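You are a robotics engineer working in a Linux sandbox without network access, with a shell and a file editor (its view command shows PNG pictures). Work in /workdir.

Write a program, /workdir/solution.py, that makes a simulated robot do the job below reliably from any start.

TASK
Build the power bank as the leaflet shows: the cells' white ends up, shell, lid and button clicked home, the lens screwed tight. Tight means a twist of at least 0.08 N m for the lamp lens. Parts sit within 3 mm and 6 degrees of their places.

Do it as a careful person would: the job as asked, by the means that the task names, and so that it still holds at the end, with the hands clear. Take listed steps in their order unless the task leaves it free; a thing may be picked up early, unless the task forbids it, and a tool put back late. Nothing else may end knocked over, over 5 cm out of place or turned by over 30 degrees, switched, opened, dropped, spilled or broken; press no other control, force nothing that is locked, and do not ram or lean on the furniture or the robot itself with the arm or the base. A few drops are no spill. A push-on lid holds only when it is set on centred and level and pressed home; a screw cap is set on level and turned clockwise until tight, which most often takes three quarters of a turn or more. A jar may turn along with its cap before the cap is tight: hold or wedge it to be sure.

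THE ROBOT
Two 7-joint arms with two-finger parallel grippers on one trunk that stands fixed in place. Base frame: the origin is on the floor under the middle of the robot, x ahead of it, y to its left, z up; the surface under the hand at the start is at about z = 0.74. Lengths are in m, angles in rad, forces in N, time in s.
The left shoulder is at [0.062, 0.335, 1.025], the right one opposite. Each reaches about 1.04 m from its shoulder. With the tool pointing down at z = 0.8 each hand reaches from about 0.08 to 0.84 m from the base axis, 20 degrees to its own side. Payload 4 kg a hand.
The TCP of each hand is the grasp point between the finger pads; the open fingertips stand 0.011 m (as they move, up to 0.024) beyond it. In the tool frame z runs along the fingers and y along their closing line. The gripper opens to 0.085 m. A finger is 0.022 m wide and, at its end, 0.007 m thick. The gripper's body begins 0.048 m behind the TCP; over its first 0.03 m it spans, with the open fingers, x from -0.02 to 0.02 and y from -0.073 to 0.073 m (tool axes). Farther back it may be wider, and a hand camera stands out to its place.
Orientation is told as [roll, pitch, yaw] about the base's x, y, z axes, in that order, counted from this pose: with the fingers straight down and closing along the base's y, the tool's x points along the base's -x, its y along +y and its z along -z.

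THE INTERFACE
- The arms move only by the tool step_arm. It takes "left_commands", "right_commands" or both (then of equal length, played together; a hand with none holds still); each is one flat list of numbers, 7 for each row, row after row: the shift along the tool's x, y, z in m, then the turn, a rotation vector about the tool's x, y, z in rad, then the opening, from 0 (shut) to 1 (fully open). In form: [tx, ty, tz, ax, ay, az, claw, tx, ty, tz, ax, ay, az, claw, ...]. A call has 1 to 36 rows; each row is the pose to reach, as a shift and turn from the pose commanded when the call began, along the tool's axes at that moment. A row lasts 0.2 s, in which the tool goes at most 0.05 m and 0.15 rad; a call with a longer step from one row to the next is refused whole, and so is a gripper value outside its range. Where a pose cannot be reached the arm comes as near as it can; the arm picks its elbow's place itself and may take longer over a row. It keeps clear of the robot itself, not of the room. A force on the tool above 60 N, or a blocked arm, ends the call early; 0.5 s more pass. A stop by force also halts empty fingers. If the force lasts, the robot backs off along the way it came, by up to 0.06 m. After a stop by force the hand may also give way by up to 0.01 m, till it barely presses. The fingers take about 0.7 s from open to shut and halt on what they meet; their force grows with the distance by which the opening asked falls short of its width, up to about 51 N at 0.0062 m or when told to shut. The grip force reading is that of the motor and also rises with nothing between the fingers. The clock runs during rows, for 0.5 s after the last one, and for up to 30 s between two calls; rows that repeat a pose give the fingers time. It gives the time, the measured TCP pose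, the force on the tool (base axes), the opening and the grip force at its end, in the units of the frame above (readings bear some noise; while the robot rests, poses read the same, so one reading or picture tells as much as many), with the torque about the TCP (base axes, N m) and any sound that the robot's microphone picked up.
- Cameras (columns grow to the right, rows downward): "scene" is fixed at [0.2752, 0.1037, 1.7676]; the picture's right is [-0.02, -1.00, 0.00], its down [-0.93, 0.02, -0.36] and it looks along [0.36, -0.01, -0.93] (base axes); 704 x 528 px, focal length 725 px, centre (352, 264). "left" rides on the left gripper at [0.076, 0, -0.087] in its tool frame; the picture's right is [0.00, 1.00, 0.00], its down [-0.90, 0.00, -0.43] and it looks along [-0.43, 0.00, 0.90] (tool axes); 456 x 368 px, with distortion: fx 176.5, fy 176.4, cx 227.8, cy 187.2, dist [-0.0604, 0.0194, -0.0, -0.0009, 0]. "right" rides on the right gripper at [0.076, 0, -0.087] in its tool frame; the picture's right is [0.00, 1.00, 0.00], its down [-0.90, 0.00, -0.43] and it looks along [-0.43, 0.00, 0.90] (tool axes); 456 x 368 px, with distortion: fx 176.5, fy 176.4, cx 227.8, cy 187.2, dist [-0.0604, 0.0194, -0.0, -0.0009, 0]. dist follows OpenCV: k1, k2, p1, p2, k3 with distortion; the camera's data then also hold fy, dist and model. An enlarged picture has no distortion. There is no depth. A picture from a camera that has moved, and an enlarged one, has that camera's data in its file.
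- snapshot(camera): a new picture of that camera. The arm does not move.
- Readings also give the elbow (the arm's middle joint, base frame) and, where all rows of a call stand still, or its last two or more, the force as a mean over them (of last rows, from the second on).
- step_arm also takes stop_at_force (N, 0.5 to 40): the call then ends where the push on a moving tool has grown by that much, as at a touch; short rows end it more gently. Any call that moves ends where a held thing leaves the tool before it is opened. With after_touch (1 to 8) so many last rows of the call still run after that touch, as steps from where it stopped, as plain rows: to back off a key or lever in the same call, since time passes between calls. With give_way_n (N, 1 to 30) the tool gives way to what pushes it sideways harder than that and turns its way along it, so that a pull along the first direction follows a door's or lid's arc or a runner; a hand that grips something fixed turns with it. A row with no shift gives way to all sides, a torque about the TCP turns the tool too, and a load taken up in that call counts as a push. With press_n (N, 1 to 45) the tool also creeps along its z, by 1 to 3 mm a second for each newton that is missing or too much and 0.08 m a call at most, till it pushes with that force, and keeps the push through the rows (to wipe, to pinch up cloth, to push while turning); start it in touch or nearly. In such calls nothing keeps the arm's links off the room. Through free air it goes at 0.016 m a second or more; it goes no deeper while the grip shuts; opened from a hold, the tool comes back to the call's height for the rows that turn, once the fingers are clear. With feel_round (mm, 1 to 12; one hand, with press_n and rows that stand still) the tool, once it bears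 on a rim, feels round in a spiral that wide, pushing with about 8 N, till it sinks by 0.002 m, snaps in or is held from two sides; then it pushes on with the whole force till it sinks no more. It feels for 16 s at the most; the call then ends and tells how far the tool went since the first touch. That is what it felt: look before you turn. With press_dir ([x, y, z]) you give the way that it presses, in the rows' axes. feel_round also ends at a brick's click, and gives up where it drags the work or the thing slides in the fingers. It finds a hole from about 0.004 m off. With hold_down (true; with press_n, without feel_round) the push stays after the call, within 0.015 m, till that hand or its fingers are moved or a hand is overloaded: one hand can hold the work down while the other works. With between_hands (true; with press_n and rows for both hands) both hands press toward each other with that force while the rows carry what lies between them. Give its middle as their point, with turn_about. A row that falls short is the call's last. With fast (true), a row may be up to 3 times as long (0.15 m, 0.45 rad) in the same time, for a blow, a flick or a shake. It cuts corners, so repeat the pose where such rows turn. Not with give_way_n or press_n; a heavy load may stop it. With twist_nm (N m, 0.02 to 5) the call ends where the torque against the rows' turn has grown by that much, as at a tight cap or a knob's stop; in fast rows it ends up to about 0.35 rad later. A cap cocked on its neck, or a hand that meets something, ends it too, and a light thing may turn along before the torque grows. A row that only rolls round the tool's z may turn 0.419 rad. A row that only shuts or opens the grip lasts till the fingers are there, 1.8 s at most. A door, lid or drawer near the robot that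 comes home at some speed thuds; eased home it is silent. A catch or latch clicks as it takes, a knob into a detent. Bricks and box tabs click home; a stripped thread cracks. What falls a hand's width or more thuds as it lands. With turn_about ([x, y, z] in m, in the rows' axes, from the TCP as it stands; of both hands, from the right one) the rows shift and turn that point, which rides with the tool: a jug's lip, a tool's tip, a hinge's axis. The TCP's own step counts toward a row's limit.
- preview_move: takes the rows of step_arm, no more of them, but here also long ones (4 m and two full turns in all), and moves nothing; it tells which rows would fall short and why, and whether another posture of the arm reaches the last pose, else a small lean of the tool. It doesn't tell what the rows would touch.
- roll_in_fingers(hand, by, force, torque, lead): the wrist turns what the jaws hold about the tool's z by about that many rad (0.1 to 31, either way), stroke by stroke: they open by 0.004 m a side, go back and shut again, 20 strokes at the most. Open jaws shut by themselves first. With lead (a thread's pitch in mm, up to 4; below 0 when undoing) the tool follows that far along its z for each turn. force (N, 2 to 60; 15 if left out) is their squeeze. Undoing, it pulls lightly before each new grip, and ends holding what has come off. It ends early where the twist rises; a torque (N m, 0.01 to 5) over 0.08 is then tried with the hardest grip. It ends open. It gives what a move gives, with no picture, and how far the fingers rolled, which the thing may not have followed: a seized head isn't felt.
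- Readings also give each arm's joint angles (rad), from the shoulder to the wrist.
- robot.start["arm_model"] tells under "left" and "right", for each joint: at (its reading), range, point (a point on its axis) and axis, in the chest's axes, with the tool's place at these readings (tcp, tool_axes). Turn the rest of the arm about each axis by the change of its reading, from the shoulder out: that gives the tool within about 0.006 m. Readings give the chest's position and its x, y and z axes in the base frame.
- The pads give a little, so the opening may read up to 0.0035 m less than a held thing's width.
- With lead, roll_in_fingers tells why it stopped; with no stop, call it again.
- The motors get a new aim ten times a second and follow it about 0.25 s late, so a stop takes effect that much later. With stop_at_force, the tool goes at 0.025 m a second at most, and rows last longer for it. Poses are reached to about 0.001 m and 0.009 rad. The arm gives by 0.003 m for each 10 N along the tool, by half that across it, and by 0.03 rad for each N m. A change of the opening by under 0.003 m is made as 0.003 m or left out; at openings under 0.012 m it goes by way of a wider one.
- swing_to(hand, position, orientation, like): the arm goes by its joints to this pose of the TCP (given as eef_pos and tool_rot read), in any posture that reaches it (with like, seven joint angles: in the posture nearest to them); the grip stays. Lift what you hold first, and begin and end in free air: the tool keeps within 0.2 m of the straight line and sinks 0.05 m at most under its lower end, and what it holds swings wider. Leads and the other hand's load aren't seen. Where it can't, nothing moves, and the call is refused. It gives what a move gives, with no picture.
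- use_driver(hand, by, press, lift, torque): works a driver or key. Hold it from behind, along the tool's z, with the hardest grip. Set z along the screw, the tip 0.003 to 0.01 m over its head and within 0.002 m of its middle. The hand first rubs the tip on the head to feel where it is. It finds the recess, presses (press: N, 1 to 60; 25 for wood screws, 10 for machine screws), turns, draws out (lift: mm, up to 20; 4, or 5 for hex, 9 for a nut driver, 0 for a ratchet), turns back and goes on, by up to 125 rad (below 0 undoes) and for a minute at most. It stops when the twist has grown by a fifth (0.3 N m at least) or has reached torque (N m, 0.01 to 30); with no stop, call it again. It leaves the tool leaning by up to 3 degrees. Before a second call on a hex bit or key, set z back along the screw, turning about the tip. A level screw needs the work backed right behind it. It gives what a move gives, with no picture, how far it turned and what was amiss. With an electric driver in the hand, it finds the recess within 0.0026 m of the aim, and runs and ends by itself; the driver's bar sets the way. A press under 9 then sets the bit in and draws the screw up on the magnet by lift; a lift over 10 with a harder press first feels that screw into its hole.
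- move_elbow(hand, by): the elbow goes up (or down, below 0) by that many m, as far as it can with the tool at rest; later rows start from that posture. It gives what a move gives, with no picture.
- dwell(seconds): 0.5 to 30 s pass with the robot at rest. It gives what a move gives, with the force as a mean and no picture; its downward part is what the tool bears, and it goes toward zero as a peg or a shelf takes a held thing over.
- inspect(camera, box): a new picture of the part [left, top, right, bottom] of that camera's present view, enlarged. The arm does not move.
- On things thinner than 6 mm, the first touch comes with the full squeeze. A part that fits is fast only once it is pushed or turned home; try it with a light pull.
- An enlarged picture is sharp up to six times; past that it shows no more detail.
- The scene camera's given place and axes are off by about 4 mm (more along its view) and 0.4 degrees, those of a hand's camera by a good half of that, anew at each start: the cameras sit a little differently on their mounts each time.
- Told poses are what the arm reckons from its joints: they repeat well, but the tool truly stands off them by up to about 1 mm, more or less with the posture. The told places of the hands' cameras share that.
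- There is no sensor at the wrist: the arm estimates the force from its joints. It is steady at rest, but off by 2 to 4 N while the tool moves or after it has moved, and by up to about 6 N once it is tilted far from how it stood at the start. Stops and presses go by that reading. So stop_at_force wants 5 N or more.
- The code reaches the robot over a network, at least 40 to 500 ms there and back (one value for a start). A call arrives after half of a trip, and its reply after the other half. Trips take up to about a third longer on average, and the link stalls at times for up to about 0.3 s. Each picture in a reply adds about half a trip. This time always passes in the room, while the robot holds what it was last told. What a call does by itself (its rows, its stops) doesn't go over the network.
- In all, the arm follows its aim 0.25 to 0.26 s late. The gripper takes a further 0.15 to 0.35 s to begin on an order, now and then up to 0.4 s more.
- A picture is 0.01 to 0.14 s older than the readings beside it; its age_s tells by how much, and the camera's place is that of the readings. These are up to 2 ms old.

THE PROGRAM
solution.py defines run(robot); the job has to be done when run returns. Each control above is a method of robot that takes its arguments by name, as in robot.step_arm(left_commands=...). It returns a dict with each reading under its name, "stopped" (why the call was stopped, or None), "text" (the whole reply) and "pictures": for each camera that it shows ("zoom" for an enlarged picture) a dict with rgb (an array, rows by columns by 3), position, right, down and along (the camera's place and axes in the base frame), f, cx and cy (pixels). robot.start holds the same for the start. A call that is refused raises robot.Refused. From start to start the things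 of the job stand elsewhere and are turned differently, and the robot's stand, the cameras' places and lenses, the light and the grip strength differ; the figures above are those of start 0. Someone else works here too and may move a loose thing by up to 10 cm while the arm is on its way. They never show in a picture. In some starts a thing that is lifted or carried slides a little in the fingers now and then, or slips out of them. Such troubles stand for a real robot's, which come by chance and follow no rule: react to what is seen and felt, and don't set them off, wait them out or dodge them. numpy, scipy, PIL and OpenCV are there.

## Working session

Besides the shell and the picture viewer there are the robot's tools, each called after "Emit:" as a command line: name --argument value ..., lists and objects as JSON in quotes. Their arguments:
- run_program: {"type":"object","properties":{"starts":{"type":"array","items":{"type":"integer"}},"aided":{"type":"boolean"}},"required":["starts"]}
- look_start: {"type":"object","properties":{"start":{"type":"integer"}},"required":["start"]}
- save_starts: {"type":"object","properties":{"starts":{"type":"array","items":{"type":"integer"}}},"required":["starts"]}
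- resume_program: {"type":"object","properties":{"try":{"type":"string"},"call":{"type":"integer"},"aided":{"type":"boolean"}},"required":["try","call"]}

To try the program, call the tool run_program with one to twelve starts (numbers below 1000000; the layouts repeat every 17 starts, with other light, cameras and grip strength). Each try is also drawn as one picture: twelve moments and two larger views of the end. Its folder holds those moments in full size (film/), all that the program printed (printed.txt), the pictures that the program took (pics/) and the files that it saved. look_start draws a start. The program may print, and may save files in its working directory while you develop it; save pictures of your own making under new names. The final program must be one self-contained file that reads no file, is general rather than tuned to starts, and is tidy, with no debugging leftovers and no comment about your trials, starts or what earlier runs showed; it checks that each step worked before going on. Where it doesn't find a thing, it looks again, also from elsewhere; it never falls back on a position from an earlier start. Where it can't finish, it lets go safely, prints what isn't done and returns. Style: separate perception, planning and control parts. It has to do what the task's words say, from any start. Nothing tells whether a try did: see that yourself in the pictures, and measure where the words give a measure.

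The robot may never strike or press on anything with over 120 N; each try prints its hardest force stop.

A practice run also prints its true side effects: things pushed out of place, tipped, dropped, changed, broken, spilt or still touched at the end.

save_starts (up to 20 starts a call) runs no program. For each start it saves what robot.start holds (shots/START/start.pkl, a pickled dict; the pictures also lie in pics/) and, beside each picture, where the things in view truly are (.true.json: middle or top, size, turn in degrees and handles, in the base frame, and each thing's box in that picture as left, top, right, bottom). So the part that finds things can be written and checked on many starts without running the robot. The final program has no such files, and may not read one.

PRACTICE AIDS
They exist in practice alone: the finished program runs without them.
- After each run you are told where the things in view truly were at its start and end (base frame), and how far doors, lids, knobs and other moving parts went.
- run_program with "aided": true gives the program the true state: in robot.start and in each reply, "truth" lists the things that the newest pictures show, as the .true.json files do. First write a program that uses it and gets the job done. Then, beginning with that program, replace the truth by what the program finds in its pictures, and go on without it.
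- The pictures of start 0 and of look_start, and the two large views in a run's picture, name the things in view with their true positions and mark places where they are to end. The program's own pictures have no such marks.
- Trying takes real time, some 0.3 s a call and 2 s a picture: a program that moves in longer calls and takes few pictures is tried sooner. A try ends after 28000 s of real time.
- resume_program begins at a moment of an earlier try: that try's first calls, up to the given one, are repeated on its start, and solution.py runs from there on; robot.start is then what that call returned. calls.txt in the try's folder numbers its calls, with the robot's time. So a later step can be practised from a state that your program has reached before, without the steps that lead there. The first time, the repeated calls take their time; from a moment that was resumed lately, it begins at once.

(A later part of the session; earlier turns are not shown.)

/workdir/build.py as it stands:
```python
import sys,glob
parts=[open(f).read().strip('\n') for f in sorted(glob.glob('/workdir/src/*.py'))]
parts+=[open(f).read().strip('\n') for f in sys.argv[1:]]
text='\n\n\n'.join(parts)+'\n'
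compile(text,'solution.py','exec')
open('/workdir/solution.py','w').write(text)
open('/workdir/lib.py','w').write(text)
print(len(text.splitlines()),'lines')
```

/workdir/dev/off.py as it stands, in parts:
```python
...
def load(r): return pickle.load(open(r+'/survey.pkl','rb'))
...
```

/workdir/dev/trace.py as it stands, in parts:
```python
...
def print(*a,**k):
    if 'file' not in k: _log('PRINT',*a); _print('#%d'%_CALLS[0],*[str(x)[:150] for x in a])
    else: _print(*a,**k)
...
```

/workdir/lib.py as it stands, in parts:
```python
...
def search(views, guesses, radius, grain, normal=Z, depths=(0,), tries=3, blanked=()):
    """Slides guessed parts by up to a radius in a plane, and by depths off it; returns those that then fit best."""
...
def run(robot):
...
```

Emit:
resume_program --try "030_start129" --call 544 --aided true

```text
start 129: the program ran to its end; ended at 1378 s after 17 calls; force stops 0; side effects: none; picture: runs/031_start129/film.png
truly, at the start (base frame, m): lithium cell middle [0.523, 0.015, 0.778], turned -88.0 degrees; lithium cell middle [0.5, 0.085, 0.778], turned -101.0 degrees; lithium cell middle [0.451, 0.196, 0.772], turned 30.0 degrees; lithium cell middle [0.704, -0.054, 0.778], turned 8.0 degrees; lithium cell middle [0.636, 0.098, 0.778], turned 3.0 degrees; lithium cell middle [0.563, 0.392, 0.749], turned -180.0 degrees; contact cover middle [0.694, 0.126, 0.755], turned 93.0 degrees; charging board middle [0.685, -0.13, 0.759], turned -90.0 degrees; power bank shell middle [0.598, -0.139, 0.774], turned -15.0 degrees; power bank lid middle [0.525, -0.057, 0.756], turned 179.0 degrees; power button middle [0.515, -0.267, 0.753], turned -95.0 degrees; lamp lens middle [0.5, -0.145, 0.755], turned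 -67.0 degrees; cell holder middle [0.595, 0.03, 0.756], turned -90.0 degrees; green work mat middle [0.61, 0.03, 0.747], turned -90.0 degrees; power bank leaflet middle [0.879, 0.047, 0.873], turned -92.0 degrees
truly, at the end (base frame, m): lithium cell middle [0.608, 0.007, 0.783], turned -148.0 degrees; lithium cell middle [0.585, 0.031, 0.783], turned -73.0 degrees; lithium cell middle [0.608, 0.031, 0.783], turned 12.0 degrees; lithium cell middle [0.584, 0.007, 0.783], turned 27.0 degrees; lithium cell middle [0.608, 0.055, 0.783], turned -58.0 degrees; lithium cell middle [0.584, 0.055, 0.783], turned -169.0 degrees; contact cover middle [0.596, 0.031, 0.818], turned 90.0 degrees; charging board middle [0.596, 0.031, 0.825], turned -91.0 degrees; power bank shell middle [0.596, 0.031, 0.795], turned 90.0 degrees; power bank lid middle [0.596, 0.031, 0.839], turned -90.0 degrees; power button middle [0.515, -0.267, 0.753], turned -95.0 degrees; lamp lens middle [0.5, -0.145, 0.755], turned -67.0 degrees; cell holder middle [0.596, 0.031, 0.756], turned -90.0 degrees; green work mat middle [0.611, 0.03, 0.747], turned -90.0 degrees; power bank leaflet middle [0.879, 0.047, 0.873], turned -92.0 degrees; mini computer middle [0.492, 0.647, 0.774], turned -90.0 degrees
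0.031, 0.845], 0)}
down [596.3  30.2 858.8] [-2.7, 0.4, -3.4] 0.056 None [] {'cover': ([0.596, 0.031, 0.824], 0), 'board': ([0.596, 0.031, 0.831], 0), 'shell': ([0.596, 0.03, 0.801], 0), 'lid': ([0.596, 0.031, 0.844], 0)}
down [596.3  30.9 855.5] [-1.3, 0.7, -5.6] 0.056 None [] {'cover': ([0.596, 0.031, 0.82], 0), 'board': ([0.596, 0.031, 0.828], 0), 'shell': ([0.596, 0.031, 0.797], 0), 'lid': ([0.596, 0.031, 0.841], 0)}
down [596.4  30.7 853.3] [-1.0, 0.8, -5.2] 0.056 None [] {'cover': ([0.596, 0.031, 0.818], 0), 'board': ([0.596, 0.031, 0.825], 0), 'shell': ([0.596, 0.031, 0.795], 0), 'lid': ([0.596, 0.031, 0.839], 0)}
down [596.4  30.7 853.2] [-1.5, 0.4, -1.5] 0.056 None [] {'cover': ([0.596, 0.031, 0.818], 0), 'board': ([0.596, 0.031, 0.825], 0), 'shell': ([0.596, 0.031, 0.795], 0), 'lid': ([0.596, 0.031, 0.839], 0)}
press 10 [596.6  30.8 853.1] [-4.7, -2.0, 9.9] 0.056 None [] {'cover': ([0.596, 0.031, 0.818], 0), 'board': ([0.596, 0.031, 0.825], 0), 'shell': ([0.596, 0.031, 0.795], 0), 'lid': ([0.596, 0.031, 0.839], 0)}
press 15 [596.7  30.9 853.1] [-6.4, -3.2, 15.2] 0.056 None [] {'cover': ([0.596, 0.031, 0.818], 0), 'board': ([0.596, 0.031, 0.825], 0), 'shell': ([0.596, 0.031, 0.795], 0), 'lid': ([0.596, 0.031, 0.839], 0)}
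press 25 [596.8  30.9 853. ] [-9.3, -5.5, 24.8] 0.056 None [] {'cover': ([0.596, 0.031, 0.818], 0), 'board': ([0.597, 0.032, 0.825], 0), 'shell': ([0.596, 0.031, 0.795], 0), 'lid': ([0.596, 0.031, 0.839], 0)}
press 32 [596.9  31.  853. ] [-10.6, -5.6, 31.2] 0.056 None [] {'cover': ([0.596, 0.031, 0.818], 0), 'board': ([0.597, 0.032, 0.825], 0), 'shell': ([0.596, 0.031, 0.795], 0), 'lid': ([0.596, 0.031, 0.839], 0)}
press 39 [597.1  31.1 853. ] [-12.8, -7.3, 39.2] 0.056 None [] {'cover': ([0.596, 0.031, 0.818], 0), 'board': ([0.597, 0.032, 0.825], 0), 'shell': ([0.596, 0.031, 0.795], 0), 'lid': ([0.596, 0.031, 0.839], 0)}
press 45 [597.2  31.2 852.9] [-14.9, -9.3, 44.6] 0.056 None [] {'cover': ([0.596, 0.031, 0.818], 0), 'board': ([0.597, 0.032, 0.825], 0), 'shell': ([0.596, 0.031, 0.795], 0), 'lid': ([0.597, 0.031, 0.839], 0)}
open [596.9  30.9 853.2] [-0.4, 1.9, -1.4] 0.0648 None [] {'cover': ([0.596, 0.031, 0.818], 0), 'board': ([0.596, 0.031, 0.825], 0), 'shell': ([0.596, 0.031, 0.795], 0), 'lid': ([0.596, 0.031, 0.839], 0)}
away [596.5  31.  878.6] [-0.3, -0.7, -1.5] 0.0648 None [] {'cover': ([0.596, 0.031, 0.818], 0), 'board': ([0.596, 0.031, 0.825], 0), 'shell': ([0.596, 0.031, 0.795], 0), 'lid': ([0.596, 0.031, 0.839], 0)}
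```

```bash
cd /workdir && python3 build.py
python3 - <<'EOF'
import glob,re,collections
st=collections.defaultdict(list)
for f in sorted(glob.glob('runs/0[12]*/trace.txt')+glob.glob('runs/030*/trace.txt')):
    L=open(f).read().split('\n'); cur=None
    for i,l in enumerate(L):
        m=re.search(r'LEG (\w+)',l)
        if m: cur=m.group(1)
        if 'heard: snap' in l or ("snap" in l and 'heard' in l):
            n=l.split()[0]; nx=L[i+1].split()
            lev=nx[3] if len(nx)>3 and nx[0]==n and nx[2]=='press' else ('feel' if len(nx)>2 and nx[2]=='feel' else 'other')
            side=[x for x in L[:i] if 'LEG' in x][-1]
            side='L' if ' left ' in side else 'R'
            st[cur].append((lev,side,f.split('/')[1]))
for k,v in st.items():
    print(k,sorted(collections.Counter((a,s) for a,s,b in v).items()))
    print('   ',[b for a,s,b in v if a in('other','feel','45')][:14])
import subprocess
print(subprocess.run("cat runs/0[23]*/trace.txt | grep -o \"heard: [^']*\" | sort | uniq -c",shell=True,capture_output=True,text=True).stdout)
EOF
```

```text
2152 lines
shell [(('25', 'L'), 11), (('25', 'R'), 5), (('32', 'L'), 15), (('32', 'R'), 4), (('35', 'L'), 2), (('35', 'R'), 1), (('39', 'L'), 15), (('39', 'R'), 5), (('45', 'L'), 9), (('45', 'R'), 5), (('feel', 'L'), 1)]
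    ['016_start2', '018_start37', '018_start41', '018_start43', '018_start46', '020_start60', '022_start63', '025_start64', '026_start72', '026_start73', '027_start82', '029_start120', '029_start123', '030_start129']
lid [(('15', 'L'), 7), (('15', 'R'), 7), (('25', 'L'), 35), (('25', 'R'), 22), (('other', 'R'), 1)]
    ['030_start129']
button [(('15', 'L'), 33), (('15', 'R'), 20), (('25', 'L'), 7), (('25', 'R'), 2), (('feel', 'L'), 5), (('feel', 'R'), 3)]
    ['016_start11', '016_start8', '018_start35', '018_start47', '025_start69', '026_start78', '026_start79', '029_start115']
    170 heard: snap
     35 heard: thud
```

```bash
cd /workdir && cat > dev/pull.py <<'EOF'
def run(robot):
    def show(tag,r):
        t={x['name'].split()[-1]:x['centre'][2] for x in r.get('truth',[]) if x['name'].split()[-1] in('lid','shell')}
        print(tag,np.round(np.array(r['right_eef_pos'])*1e3,1),r['right_force'],r['right_width'],r.get('stopped'),[l for l in r['text'].split('\n') if 'heard' in l],t)
    def rows(zs,w,**k): return robot.step_arm(right_commands=[v for z in zs for v in (0,0,z,0,0,0,w/.085)],**k)
    show('start',robot.start)
    show('wait',rows([0,0,0],.049))
    for k in range(3): show('up',rows([-.001,-.002,-.003,-.003],.049))
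EOF
python3 build.py dev/pull.py
```

```text
2162 lines
```

Emit:
resume_program --try "030_start129" --call 543 --aided true

```text
start 129: the program ran to its end; ended at 1352 s after 4 calls; force stops 0; side effects: pb lid is still touched; picture: runs/032_start129/film.png
truly, at the start (base frame, m): lithium cell middle [0.523, 0.015, 0.778], turned -88.0 degrees; lithium cell middle [0.5, 0.085, 0.778], turned -101.0 degrees; lithium cell middle [0.451, 0.196, 0.772], turned 30.0 degrees; lithium cell middle [0.704, -0.054, 0.778], turned 8.0 degrees; lithium cell middle [0.636, 0.098, 0.778], turned 3.0 degrees; lithium cell middle [0.563, 0.392, 0.749], turned -180.0 degrees; contact cover middle [0.694, 0.126, 0.755], turned 93.0 degrees; charging board middle [0.685, -0.13, 0.759], turned -90.0 degrees; power bank shell middle [0.598, -0.139, 0.774], turned -15.0 degrees; power bank lid middle [0.525, -0.057, 0.756], turned 179.0 degrees; power button middle [0.515, -0.267, 0.753], turned -95.0 degrees; lamp lens middle [0.5, -0.145, 0.755], turned -67.0 degrees; cell holder middle [0.595, 0.03, 0.756], turned -90.0 degrees; green work mat middle [0.61, 0.03, 0.747], turned -90.0 degrees; power bank leaflet middle [0.879, 0.047, 0.873], turned -92.0 degrees
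truly, at the end (base frame, m): lithium cell middle [0.607, 0.007, 0.783], turned -148.0 degrees; lithium cell middle [0.584, 0.031, 0.783], turned -73.0 degrees; lithium cell middle [0.608, 0.031, 0.783], turned 12.0 degrees; lithium cell middle [0.584, 0.007, 0.783], turned 27.0 degrees; lithium cell middle [0.607, 0.055, 0.783], turned -58.0 degrees; lithium cell middle [0.584, 0.055, 0.783], turned -169.0 degrees; contact cover middle [0.596, 0.031, 0.818], turned 90.0 degrees; charging board middle [0.596, 0.031, 0.825], turned -90.0 degrees; power bank shell middle [0.596, 0.031, 0.795], turned 90.0 degrees; power bank lid middle [0.596, 0.031, 0.845], turned -90.0 degrees; power button middle [0.515, -0.267, 0.753], turned -95.0 degrees; lamp lens middle [0.5, -0.145, 0.755], turned -67.0 degrees; cell holder middle [0.596, 0.031, 0.756], turned -90.0 degrees; green work mat middle [0.61, 0.03, 0.747], turned -90.0 degrees; power bank leaflet middle [0.879, 0.047, 0.873], turned -92.0 degrees; mini computer middle [0.492, 0.647, 0.774], turned -90.0 degrees
start [596.7  31.  855.5] [-2.4, 0.1, 2.7] 0.056 None [] {'shell': 0.795, 'lid': 0.839}
wait [596.7  31.  855.5] [-2.3, 0.3, 2.8] 0.056 None [] {'shell': 0.795, 'lid': 0.839}
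up [596.7  31.  855.8] [-1.9, 1.1, -0.5] 0.056 None [] {'shell': 0.795, 'lid': 0.839}
up [596.6  31.  858.6] [-1.5, 0.2, -1.4] 0.056 None [] {'shell': 0.795, 'lid': 0.842}
up [596.4  30.7 862.1] [-1.3, 1.4, -2.1] 0.056 None [] {'shell': 0.795, 'lid': 0.845}
```

```bash
cd /workdir && cat > dev/pull.py <<'EOF'
def run(robot):
    def show(tag,r):
        print(tag,np.round(np.array(r['right_eef_pos'])*1e3,1),r['right_force'],r['right_width'],r.get('stopped'),[l for l in r['text'].split('\n') if 'heard' in l])
    def rows(zs,w,**k): return robot.step_arm(right_commands=[v for z in zs for v in (0,0,z,0,0,0,w/.085)],**k)
    show('start',robot.start)
    show('wait',rows([0,0,0],.049))
    for k in range(1,10):
        r=rows([.001,.002,.002,.002,.002],.049); show('deep %d'%(2*k),r)
        if r['stopped']: return
    show('back',rows([-.006,-.012,-.018,-.018,-.018],.049))
EOF
python3 build.py dev/pull.py
```

```text
2164 lines
```

Emit:
resume_program --try "030_start129" --call 524 --aided false

```text
start 129: the program ran to its end; ended at 1324 s after 9 calls; force stops 1, the hardest at 62 N; side effects: pb shell is still touched; picture: runs/033_start129/film.png
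truly, at the start (base frame, m): lithium cell middle [0.523, 0.015, 0.778], turned -88.0 degrees; lithium cell middle [0.5, 0.085, 0.778], turned -101.0 degrees; lithium cell middle [0.451, 0.196, 0.772], turned 30.0 degrees; lithium cell middle [0.704, -0.054, 0.778], turned 8.0 degrees; lithium cell middle [0.636, 0.098, 0.778], turned 3.0 degrees; lithium cell middle [0.563, 0.392, 0.749], turned -180.0 degrees; contact cover middle [0.694, 0.126, 0.755], turned 93.0 degrees; charging board middle [0.685, -0.13, 0.759], turned -90.0 degrees; power bank shell middle [0.598, -0.139, 0.774], turned -15.0 degrees; power bank lid middle [0.525, -0.057, 0.756], turned 179.0 degrees; power button middle [0.515, -0.267, 0.753], turned -95.0 degrees; lamp lens middle [0.5, -0.145, 0.755], turned -67.0 degrees; cell holder middle [0.595, 0.03, 0.756], turned -90.0 degrees; green work mat middle [0.61, 0.03, 0.747], turned -90.0 degrees; power bank leaflet middle [0.879, 0.047, 0.873], turned -92.0 degrees
truly, at the end (base frame, m): lithium cell middle [0.607, 0.006, 0.784], turned -148.0 degrees; lithium cell middle [0.585, 0.031, 0.784], turned -73.0 degrees; lithium cell middle [0.608, 0.031, 0.783], turned 12.0 degrees; lithium cell middle [0.584, 0.007, 0.784], turned 27.0 degrees; lithium cell middle [0.607, 0.054, 0.783], turned -58.0 degrees; lithium cell middle [0.584, 0.055, 0.784], turned -169.0 degrees; contact cover middle [0.596, 0.031, 0.818], turned 90.0 degrees; charging board middle [0.596, 0.031, 0.825], turned -90.0 degrees; power bank shell middle [0.596, 0.03, 0.795], turned 90.0 degrees; power bank lid middle [0.525, -0.057, 0.756], turned 179.0 degrees; power button middle [0.515, -0.267, 0.753], turned -95.0 degrees; lamp lens middle [0.5, -0.145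, 0.755], turned -67.0 degrees; cell holder middle [0.596, 0.03, 0.756], turned -90.0 degrees; green work mat middle [0.611, 0.03, 0.747], turned -90.0 degrees; power bank leaflet middle [0.879, 0.047, 0.873], turned -92.0 degrees; mini computer middle [0.492, 0.647, 0.774], turned -90.0 degrees
start [597.1  31.9 829.1] [-8.1, -7.9, 38.2] 0.056 None []
wait [597.1  31.9 829.1] [-8.0, -7.9, 38.2] 0.056 None []
deep 2 [597.2  32.  829. ] [-8.8, -8.5, 40.7] 0.056 None []
deep 4 [597.   31.3 828.2] [-9.6, -8.9, 42.7] 0.056 None ['heard: snap']
deep 6 [597.   31.4 828.2] [-10.5, -9.4, 45.2] 0.056 None []
deep 8 [597.1  31.4 828.2] [-11.4, -10.2, 48.1] 0.056 None []
deep 10 [597.1  31.5 828.2] [-12.3, -10.8, 50.8] 0.056 None []
deep 12 [597.2  31.5 828.1] [-13.5, -11.6, 53.5] 0.056 None []
deep 14 [597.3  31.5 828. ] [-14.6, -12.5, 56.3] 0.056 None []
deep 16 [597.1  30.9 828.4] [-0.7, -0.1, 3.8] 0.056 stopped in row 2 (right hand): the force on the tool passed its limit at 62 N (the readings are from after the stop); the commanded pose is now the measured one []
```

```bash
cd /workdir && python3 build.py && grep -n "HOVER" src/e_planner.py | head -3; python3 - <<'EOF'
import pickle,numpy as np
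np.set_printoptions(suppress=True,precision=1,linewidth=200)
R={r['call']:r for r in pickle.load(open('runs/030_start129/rec.pkl','rb')) if 'call' in r and 'right_eef_pos' in r}
for c in [*range(519,530),*range(549,563),*range(566,570)]:
    if c in R: r=R[c]; print(c,np.array(r['right_eef_pos'])*1e3,np.array(r['right_force']),round(r['right_width']*1e3,1))
EOF
cat runs/031_start129/printed.txt | cut -c1-110 | head -24
```

```text
2152 lines
74:    HOVER, HAND_ROOM, ELBOW_ROOM, MOST_TILT, REGRIP_COST = 55 * MM, 0.15, 0.14, 63 * DEG, 2.0
95:        for back in np.linspace(0, self.HOVER, 3):
116:            stops = np.array([tools, tools @ make_pose(-self.HOVER * Z), make_pose(lift * Z) @ tools])
519 [596.7  31.1 829.6] [1.7 0.  4.1] 56.0
520 [596.8  31.3 829.6] [ 1.1 -2.   8.3] 56.0
521 [596.8  31.4 829.5] [-0.4 -2.4 14.9] 56.0
522 [597.   31.6 829.1] [-3.3 -4.5 24.5] 56.0
523 [597.1  31.7 829.1] [-5.7 -6.3 31.5] 56.0
524 [597.3  31.8 828.9] [-8.1 -7.9 38.2] 56.0
525 [596.7  31.3 828. ] [-10.7  -9.   45. ] 56.0
526 [596.5  31.1 828.2] [2.1 1.2 0.3] 64.4
527 [596.3  31.4 851.4] [0.2 1.5 0.6] 64.4
528 [523.9 -55.4 869.9] [ 0.8  0.6 -0.2] 68.3
529 [524.3 -55.8 827.8] [-0.2  0.3 -2.5] 68.3
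549 [596.4  30.8 875.3] [-1.2  0.4  0.5] 27.6
550 [596.3  30.5 867.3] [-1.3 -0.8  4.9] 27.6
551 [596.5  30.7 867.2] [-3.9 -2.8 14.5] 28.0
552 [596.6  30.7 867.1] [-5.6 -4.7 24.8] 28.0
553 [596.8  30.8 866.9] [-7.9 -6.5 32.6] 28.3
554 [597.   31.  866.8] [-9.8 -8.  39.4] 28.7
555 [597.2  31.1 866.7] [-11.4  -9.1  44.9] 28.7
556 [594.9  31.1 887.9] [-0.3  1.9 -1.5] 27.6
557 [594.9  31.  887.6] [-0.4  1.9 -1.4] 85.1
558 [594.9  31.  887.6] [-0.3  1.9 -1.5] 28.0
559 [596.9  30.3 892.8] [ 0.1  2.7 -2.5] 28.0
560 [596.4  31.2 875.1] [ 0.5  1.7 -1. ] 28.0
561 [596.9  31.3 867.2] [-1.4 -0.8  3.7] 28.0
562 [597.2  31.4 867. ] [-4.5 -3.1 15.8] 28.3
566 [597.2  31.6 866.8] [-11.4  -8.8  44.7] 28.0
567 [595.5  30.  881.2] [0.3 0.2 0. ] 29.0
568 [595.8  30.1 881.1] [0.4 0.6 0.1] 85.1
569 [595.8  30.1 881.1] [0.5 0.7 0. ] 28.0
start [596.5  30.9 853. ] [-2.0, 0.7, -0.9] 0.0644 None ['heard: snap'] {'cover': ([0.596, 0.031, 0.818], 0), 
time: 1347.6
left_eef_pos: [0.4499, 0.4799, 1.03]
left_tool_rot: [-0.002, 0.002, 1.569]
left_force: [-0.1, -0.6, 0.3]
left_mean force: [-0.11, -0.63, 0.36]
left_wrist_torque: [0.13, 0.28, -0.03]
left_width: 0.0234
left_gripper_force: 0.0
left_joint angles: [-0.37, 0.279, 0.003, 1.581, -0.003, 1.279, 1.946]
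left_elbow: [0.166, 0.377, 1.4291]
right_eef_pos: [0.5965, 0.0309, 0.853]
right_tool_rot: [0.009, -0.005, -1.579]
right_force: [-2.0, 0.7, -0.9]
right_mean force: [-2.4, 0.4, 0.84]
right_wrist_torque: [-0.09, -0.4, -0.08]
right_width: 0.0644
right_gripper_force: 0.1
right_joint angles: [0.616, 0.969, 0.054, 0.925, -0.038, 1.243, 0.99]
right_elbow: [0.3469, -0.134, 1.263]
right joints allow
close [596.5  30.9 853.4] [-2.0, 0.6, -0.7] 0.056 None [] {'cover': ([0.596, 0.031, 0.818], 0), 'board': ([0.5
up [596.4  30.7 853.5] [-2.0, 0.6, -5.3] 0.056 None [] {'cover': ([0.596, 0.031, 0.818], 0), 'board': ([0.596,
up [596.6  30.5 855.4] [-1.9, 0.2, -5.5] 0.056 None [] {'cover': ([0.596, 0.031, 0.82], 0), 'board': ([0.596, 
```

```bash
cd /workdir
sed -n 66,296p src/e_planner.py; grep -n "def in_seat" -B1 -A8 src/c_worldfind.py; grep -n "def add" -A22 src/c_worldfind.py
```

```text
    def tool(self):
        return self.part.pose @ self.spin @ self.grip.tool


class Planner:
    """Chooses arms, grips, places to set things down and to look from, and the ways there."""

    SIDES, YAWS = ("left", "right"), np.arange(0, 360, 22.5) * DEG
    HOVER, HAND_ROOM, ELBOW_ROOM, MOST_TILT, REGRIP_COST = 55 * MM, 0.15, 0.14, 63 * DEG, 2.0

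    def __init__(self, bench, kinematics):
        self.bench, self.kinematics = bench, kinematics
        right = np.array([0.46, -0.42, 1.03])
        self.parks = {"left": tool_down([0.45, 0.48, 1.03], 90 * DEG),
                      "right": tool_down(right + max(0.2 - bench.from_wall(right), 0) * Y, -90 * DEG)}

    def strain(self, side, poses):
        """The cost of poses for an arm: infinite out of reach, and near the trunk, the wall or the parked hand."""
        poses = np.reshape(poses, (-1, 4, 4))
        other = self.parks["right" if side == "left" else "left"][:2, 3]
        hand = poses[:, :2, 3] - np.array([0, 0.5, 1])[:, None, None] * self.kinematics[side].hand * poses[:, :2, 2]
        free = ((np.linalg.norm(hand - other, axis=-1) > 0.21) & (hand[..., 0] > 0.24)).all(0)
        free &= self.bench.from_wall(self.kinematics[side].swung_elbows(poses)) > self.ELBOW_ROOM
        return np.where(free, self.kinematics[side].strain(poses), np.inf)

    def crowding(self, terrain, tools, grip):
        """A cost for the hand coming to tool poses along its fingers: infinite where it would touch something."""
        fingers = np.r_[finger_cloud(grip.opening), cloud(finger_boxes(grip.width)[:4], 20 * MM)]
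        costs = np.zeros(len(tools))
        for back in np.linspace(0, self.HOVER, 3):
            open_ = np.flatnonzero(np.isfinite(costs) & ((back == 0) | (tools[:, 2, 2] > -0.999)))
            poses = tools[open_] @ make_pose(-back * Z)
            for points, least, roomy in ((fingers, 2 * MM, 7 * MM), (PALM_CLOUD, 7 * MM, 20 * MM)):
                spare = 0.6 * MM if points is fingers else 4 * MM
                costs[open_] += np.where(terrain.clearance(poses, points, least) < spare, np.inf, 0)
                costs[open_] += 0.4 * (back == 0) * (terrain.clearance(poses, points, roomy) < spare)
        return costs

    def hold_costs(self, kind, poses, terrain, askew, lift=0.06, allowed=None, choice=None):
        """The costs of holding a part, by pose, arm, grip and spin. Askew is how far the jaws may be off level."""
        choice = choice or GRIPS[kind]
        costs = np.full((len(poses), 2, len(choice), kind.symmetry), np.inf)
        spun = np.reshape(poses, (-1, 1, 4, 4)) @ kind.spins
        for index, grip in enumerate(choice):
            tools = spun @ grip.tool
            usable = (tools[..., 2, 2] < -np.cos(self.MOST_TILT)) & (np.abs(tools[..., 2, 1]) < np.sin(askew))
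            which, spin = np.nonzero(usable if allowed is None else usable & allowed(grip, tools))
            if len(which) == 0:
                continue
            tools = tools[which, spin]
            stops = np.array([tools, tools @ make_pose(-self.HOVER * Z), make_pose(lift * Z) @ tools])
            strain = np.array([self.strain(side, stops).reshape(3, -1).max(0) for side in self.SIDES])
            reached = np.isfinite(strain).any(0)
            strain[:, reached] += self.crowding(terrain, tools[reached], grip)
            costs[which, :, index, spin] = (strain + grip.cost + 1 + tools[:, 2, 2] + np.abs(tools[:, 2, 1])).T
        return costs

    def seat_costs(self, seat, goal):
        def allowed(grip, tools):
            local = inverse(goal) @ tools
            fits = grip.final & (np.linalg.norm(local[..., :2, 3] - np.array(seat.aside) * MM, axis=-1) < MM)
            return fits if seat.across is None else fits & (np.abs(local[..., :3, 1] @ seat.across) > 0.999)
        terrain = Terrain(self.bench, [part for part in self.bench.loose if part.kind is not seat.kind])
        lift = self.bench.top_of_build() - goal[2, 3] + 0.02
        return self.hold_costs(seat.kind, [goal], terrain, 5 * DEG, lift, allowed)[0]

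    def free_spots(self, terrain, radius):
        """Points on the mat, or on the table before it, that are flat and have room round them."""
        spots = apply(self.bench.mat, grid(np.arange(-270, 271, 60), (-215, -100, -50, 0, 50), [0]) * MM)
        spots[:, 2] = self.bench.floor(spots)
        off_edge = np.abs(self.bench.within_mat(spots)) > radius
        return spots[off_edge & (terrain.under(spots, radius + 0.02) <= MAT_TOP + MM)]

    def set_downs(self, part, terrain):
        """Poses in which a part can be left to rest, and a cost for each."""
        kind = part.kind
        spots = self.free_spots(terrain, np.linalg.norm((kind.high - kind.low)[:2]) / 2)
        rests = [kind.resting(top, yaw, np.zeros(3)) for top in kind.tops[:2] if top[2] >= 0 for yaw in self.YAWS
                 if top is not Z or yaw < 2 * np.pi / kind.symmetry - DEG]
        poses = np.array([shifted(rest, spot) for spot in spots for rest in rests]).reshape(-1, 4, 4)
        free = terrain.clearance(poses, cloud([(kind.low, kind.high)], 15 * MM), 6 * MM) > -MM
        places = poses[:, :3, 3]
        costs = 0.5 * np.linalg.norm(places - part.middle, axis=1) + 0.5 * (self.bench.within_mat(places) < 0)
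        return poses[free], costs[free]

    def next_leg(self, parts, seat):
        """The best next carry toward filling a seat with one of the parts, if there is any."""
        goal = seat.on(self.bench.built_in(seat.base).pose)
        for legs in self.options(parts, seat, goal):
            if any(legs):
                return min(filter(None, legs), key=lambda leg: leg.cost + np.linalg.norm(leg.part.middle - goal[:3, 3]))
        return None

    def options(self, parts, seat, goal):
        """Lists of carries, from the most to the least wanted."""
        bench, crowded = self.bench, np.array([goal[:3, 3]] + [part.middle for part in parts])
        others = [part for part in bench.loose if part.kind is not seat.kind and not part.doubtful]
        yield [self.staging_leg(other, away_from=crowded[:1]) for other in others if self.hemmed_in_later(other)]
        yield [self.direct_leg(part, seat, goal) for part in parts if part.told_apart]
        yield [self.staging_leg(part, seat, goal) for part in parts]
        yield [self.rescue_leg(part) for part in parts if not self.can_take(part, bench.built + bench.fixtures)]
        gaps = {other: np.linalg.norm(crowded - other.middle, axis=1).min()
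                for other in bench.loose if not other.doubtful}
        for other in sorted(set(gaps) - set(parts), key=gaps.get):
            if gaps[other] < self.HAND_ROOM:
                yield [self.staging_leg(other, away_from=crowded)]
        yield [self.rescue_leg(part) for part in parts]

    def is_clear(self, leg, pose):
        """Whether the hand can still get at a carry's part in this pose, with what is now known of the bench."""
        terrain = Terrain(self.bench, self.bench.things(leg.part))
        return np.isfinite(self.crowding(terrain, (pose @ leg.grip.tool)[None], leg.grip)[0])

    def hemmed_in_later(self, part):
        """Whether a part lies so close to the build that the hand will not get at it once that has grown."""
        finished = Part(FINISHED, self.bench.built[0].pose)
        return np.linalg.norm(part.middle - finished.middle) < self.HAND_ROOM and not self.can_take(part, [finished])

    def can_take(self, part, things):
        return np.isfinite(self.take_costs(part, things)).any()

    def take_costs(self, part, things, askew=25 * DEG, choice=None):
        return self.hold_costs(part.kind, [part.pose], Terrain(self.bench, things), askew, choice=choice)[0]

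    def direct_leg(self, part, seat, goal):
        """The best way to carry a part straight to its seat, if there is one."""
        start = self.take_costs(part, self.bench.things(part))
        return self._best_leg(part, start, self.seat_costs(seat, goal)[None], [goal], "seating")

    def staging_leg(self, part, seat=None, goal=None, away_from=None):
        """The first of several carries that bring a part to its seat, or else one that takes it away from points."""
        start = self.take_costs(part, self.bench.things(part))
        terrain = Terrain(self.bench, [*self.bench.things(part), Part(FINISHED, self.bench.built[0].pose)])
        poses, onward = self.set_downs(part, terrain)
        if np.isinf(start).all() or len(poses) == 0:
            return None
        holds = self.hold_costs(part.kind, poses, terrain, 2 * DEG)
        if seat is None:
            gaps = np.linalg.norm(poses[:, None, :2, 3] - away_from[:, :2], axis=-1).min(1)
            onward += np.where(gaps > self.HAND_ROOM + 0.02, 0, np.inf)
        else:
            each, to_go = holds.min(-1), self.seat_costs(seat, goal).min(-1)
            for _ in range(3):
                from_spot = onward + self.REGRIP_COST + (each + to_go).min((1, 2))
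                to_go = np.minimum(to_go, (each + from_spot[:, None, None]).min(0))
            onward = from_spot
        return self._best_leg(part, start, holds + onward[:, None, None, None], poses, "standing")

    def rescue_leg(self, part):
        """A carry by any grip that brings a part into the open. A flat part is turned as far upright as may be."""
        kind, choice = part.kind, odd_grips(part.kind)
        start = self.take_costs(part, self.bench.things(part), 50 * DEG, choice)
        terrain = Terrain(self.bench, [*self.bench.things(part), Part(FINISHED, self.bench.built[0].pose)])
        spots = self.free_spots(terrain, kind.radius)
        cramped = sum(terrain.under(spots, room) > MAT_TOP + 0.03 for room in (0.08, 0.11, 0.14))
        places = np.reshape([make_pose(spot, turn(yaw * Z)) for spot in spots for yaw in self.YAWS], (-1, 4, 4))
        place_costs = np.repeat(cramped + (spots[:, 2] < MAT_TOP), len(self.YAWS))
        options = []
        for arm, index in np.argwhere(np.isfinite(start.min(-1))):
            spin, grip = kind.spins[start[arm, index].argmin()], choice[index]
            righted = [self.righted(kind, grip, most * DEG) for most in (58, 47, 36)]
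            for rotation in righted if kind.flat else [(part.pose @ spin)[:3, :3]]:
                cost = start[arm, index].min() + 4 * kind.flat * angle_between(rotation[:, 2], Z)
                options.append((cost, arm, grip, spin, rotation))
        for cost, arm, grip, spin, rotation in sorted(options, key=lambda option: option[0])[:60]:
            poses = places @ self.grounded(kind, grip, rotation)
            ends = self.hold_costs(kind, poses, terrain, 60 * DEG, choice=[grip])[:, arm, 0, 0]
            ends += np.linalg.norm(poses[:, :3, 3] - part.middle, axis=1) + place_costs
            if np.isfinite(ends).any():
                return Leg(part, self.SIDES[arm], grip, spin, poses[ends.argmin()], "tipping", cost)
        return None

    @staticmethod
    def righted(kind, grip, most_tilt):
        """The most upright attitude of a part in a hand of limited tilt; on edge if it would not fall upright."""
        back = -grip.tool[:3, 2]
        way = turn_vector(turn_onto(back, Z))
        tilt = max(np.linalg.norm(way) - most_tilt, 0)
        tilt = 90 * DEG if kind.tips_back < tilt < 90 * DEG else tilt
        return turn_onto(turn(way * (1 - tilt / (np.linalg.norm(way) + 1e-9))) @ back, Z)

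    @staticmethod
    def grounded(kind, grip, rotation):
        """The pose over the origin in which a held part of this attitude, or else the hand, comes to the floor."""
        held = make_pose(rotation=rotation)
        fingers = apply(held @ grip.tool, np.r_[finger_cloud(grip.width), finger_cloud(grip.opening)])
        lowest = min(apply(held, kind.skin)[:, 2].min(), fingers[:, 2].min() - 1.5 * MM)
        return shifted(held, -apply(held, kind.middle) * [1, 1, 0] - lowest * Z)

    def _best_leg(self, part, start, ends, poses, ending):
        totals = start.min(-1) + ends.min(-1)
        which, arm, grip = np.unravel_index(totals.argmin(), totals.shape)
        if np.isinf(totals.min()):
            return None
        spin, end_spin = part.kind.spins[[start[arm, grip].argmin(), ends[which, arm, grip].argmin()]]
        return Leg(part, self.SIDES[arm], GRIPS[part.kind][grip], spin, poses[which] @ end_spin, ending, totals.min())

    def viewpoint(self, point, height, bearing, slant, active):
        """An arm, by choice the active one, and an upright tool pose that see a point from about a bearing."""
        yaws = np.arange(0, 2 * np.pi, 15 * DEG)
        eyes = [point + height * (Z - np.tan(slant) * turn(yaw * Z) @ X) for yaw in yaws]
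        tools = np.array([tool_down(eye, yaw) @ make_pose(-CAMERA_MOUNT[:3, 3]) for eye, yaw in zip(eyes, yaws)])
        hand = np.r_[PALM_CLOUD, finger_cloud(FULL_OPENING)]
        clear = Terrain(self.bench, self.bench.things()).clearance(tools, hand, 15 * MM) > 20 * MM
        costs = np.array([self.strain(side, tools) + 0.3 * (side != active) for side in self.SIDES])
        costs += np.where(clear, np.abs(wrap(yaws + np.pi - bearing)), np.inf)
        arm, best = np.unravel_index(costs.argmin(), costs.shape)
        return (self.SIDES[arm], tools[best]) if np.isfinite(costs.min()) else None

    def look_past_load(self, side, over, opening, load):
        """A pose beside one over the build, from which the camera sees the build past the part in the fingers."""
        poses = np.array([over @ make_pose([-aside, 0, -0.025]) for aside in (0.065, 0.045, 0.025)])
        poses[:, 2, 3] = np.maximum(poses[:, 2, 3], self.safe_height(poses, opening, load))
        return poses[np.isfinite(self.strain(side, poses)).argmax()]

    def safe_height(self, poses, opening, load):
        """The height at which hand and load clear the bench in all these poses, wherever a loose part may be put."""
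        terrain = Terrain(self.bench, self.bench.things())
        tallest = max([MAT_TOP, *(part.skin[:, 2].max() for part in self.bench.loose)])
        terrain.heights[(terrain.heights < tallest) | (terrain.heights == Terrain.OFF_LIMITS)] = tallest
        points = np.concatenate([PALM_CLOUD, finger_cloud(opening), *([load.skin] if load else [])])
        return 20 * MM + (poses[:, 2, 3] - terrain.clearance(poses, points, 20 * MM)).max()

    def route(self, side, start, joints, goal, opening, load):
        """The stops, each with its roll, on a way up and across to over a goal, above all that may be in the way."""
        kinematics = self.kinematics[side]
        stops = [(start, 0.0), *kinematics.way(start, joints, goal)]
        poses = [pose for (last, _), (stop, roll) in zip(stops, stops[1:])
                 for pose in between(last, stop, np.linspace(0, 1, 40), roll)]
        height = self.safe_height(np.array([*poses, *map(kinematics.drawn_in, poses)]), opening, load)
        return [(shifted(stop, max(height - stop[2, 3], 0) * Z), roll) for stop, roll in stops]
78-
79:    def in_seat(self, part, seat):
80-        return any(alike(part, Part(seat.kind, seat.on(base.pose)), 4 * MM, 6 * DEG)
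81-                   for base in self.built if base.kind is seat.base and part.kind is seat.kind)
82-
83-    def has_room(self, part, others, nudge=4 * MM):
84-        """Whether a part can be where it is, give or take a nudge: in a seat, or clear of the floor and of others."""
85-        skin = part.skin
86-        above_floor = (skin[:, 2] - self.floor(skin, -4 * MM)).min() > -4 * MM - nudge
87-        return (above_floor and not any(clash(part, other, nudge) for other in others if not other.doubtful)
30:    def add(self, part):
31-        """Notes a part that was found, in place of what was thought to be there or to be it."""
32-        if part.kind is HOLDER:
33-            if not self.built:
34-                yaw = np.arctan2(*aligned(part, self.mat)[1::-1, 0])
35-                self.built.append(Part(HOLDER, make_pose([*part.pose[:2, 3], MAT_TOP], turn(yaw * Z))))
36-            return
37-        same = [other for other in self.loose if np.linalg.norm(other.middle - part.middle) < 15 * MM
38-                or not part.doubtful and (other.kind is part.kind is not CELL or clash(part, other, 4 * MM))]
39-        self.loose = [other for other in self.loose if other not in same] + [part]
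40-        self.drop_spares(part.kind)
41-        on_stand = part.pose[2, 2] > 0.99 and abs(part.pose[2, 3] - MAT_TOP - BOARD.stand) < 4 * MM
42-        if part.kind is BOARD and on_stand and not part.doubtful and not self.fixtures:
43-            self.fixtures.append(Part(STAND, part.pose))
44-
45-    def drop_spares(self, kind):
46-        """Forgets doubtful parts of a kind once all are accounted for, and any loose ones once all are built in."""
47-        needed = sum(seat.kind is kind for seat in STEPS) - sum(part.kind is kind for part in self.built)
48-        sure = [part for part in self.loose if part.kind is kind and not part.doubtful and needed]
49-        if len(sure) >= needed:
50-            self.loose = [part for part in self.loose if part.kind is not kind or part in sure]
51-
52-    def leads(self, kind):
```

```bash
cd /workdir && cat dev/drop.py; cat tmp/ed.py
```

```text
# ---- dev: throws parts on purpose, to practise the recovery
_DROPPED=[]; _RNG=[]
_put_in=Builder.put_in
def put_in(self,leg,seat):
    R=self.robot; arm=R.arm; load=R.load
    if not _RNG: _RNG.append(np.random.default_rng(int(abs(arm.mount[0,3])*1e9)%100000))
    rng=_RNG[0]; k=seat.kind.name
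    if k in _DROPPED or seat.kind is CELL: return _put_in(self,leg,seat)
    _DROPPED.append(k); H=self.bench.built[0].pose
    for _ in range(200):
        mode=rng.random()<0.5
        tool=leg.goal@leg.grip.tool
        tool=make_pose(rotation=turn(rng.uniform(-.7,.7)*Z)@tool[:3,:3])
        if mode:
            a=rng.uniform(0,2*np.pi); d=np.array([np.cos(a),np.sin(a)]); d=d/np.abs(d/[.040,.026]).max()+d*rng.uniform(-.006,.015)
            at=apply(H,[*d,0]); at[2]=self.bench.top_of_build()+rng.uniform(.015,.03)
        else:
            tool=tool@make_pose(rotation=turn(rng.choice([-1,1])*rng.uniform(35,58)*DEG*Y))
            T=Terrain(self.bench,self.bench.things()); sp=self.planner.free_spots(T,.05); sp=sp[self.bench.within_mat(sp)>0]
            if not len(sp): continue
            at=sp[rng.integers(len(sp))]+rng.uniform(.04,.10)*Z
        held=tool@load.pose; mid=apply(held,load.kind.middle); low=apply(held,load.kind.skin)[:,2].min()
        tool=shifted(tool,at-np.r_[mid[:2],low])
        if np.isfinite(self.planner.strain(arm.side,tool)[0]) and np.isfinite(self.planner.crowding(Terrain(self.bench,self.bench.things()),tool[None],leg.grip)[0]): break
    else: return _put_in(self,leg,seat)
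    R.travel(tool); o=arm.opening; arm.set_opening(leg.grip.width+.014); arm.move(arm.pose@make_pose(-.03*Z)); arm.set_opening(o)
    _log('DROP',seat.kind.name,'edge' if mode else 'tilt',at*1e3); raise Trouble('thrown')
Builder.put_in=put_in
_advance=Builder.advance; _CNT=Counter()
def advance(self,seat):
    _CNT[seat]+=1
    if _CNT[seat]>11:
        print('FAILED',seat.kind.name); self.missed=[]
        if seat.kind in (CELL,COVER,SHELL,LID): raise Failure('gave up')
        self.bench.built.append(Part(seat.kind,seat.on(self.bench.built_in(seat.base).pose))); self.to_press=False; return
    return _advance(self,seat)
Builder.advance=advance
Builder.PATIENCE=100
class Ed:
    def __init__(s,p): s.p='/workdir/'+p; s.s=open(s.p).read()
    def rep(s,a,b,all=False):
        assert s.s.count(a)>=1,('missing',a)
        assert all or s.s.count(a)==1,('many',a)
        s.s=s.s.replace(a,b); return s
    def cut(s,a,b,new):
        i=s.s.index(a); j=s.s.index(b,i+1) if b else len(s.s); s.s=s.s[:i]+new+s.s[j:]; return s
    def __enter__(s): return s
    def __exit__(s,t,*a):
        if t is None: open(s.p,'w').write(s.s)
```

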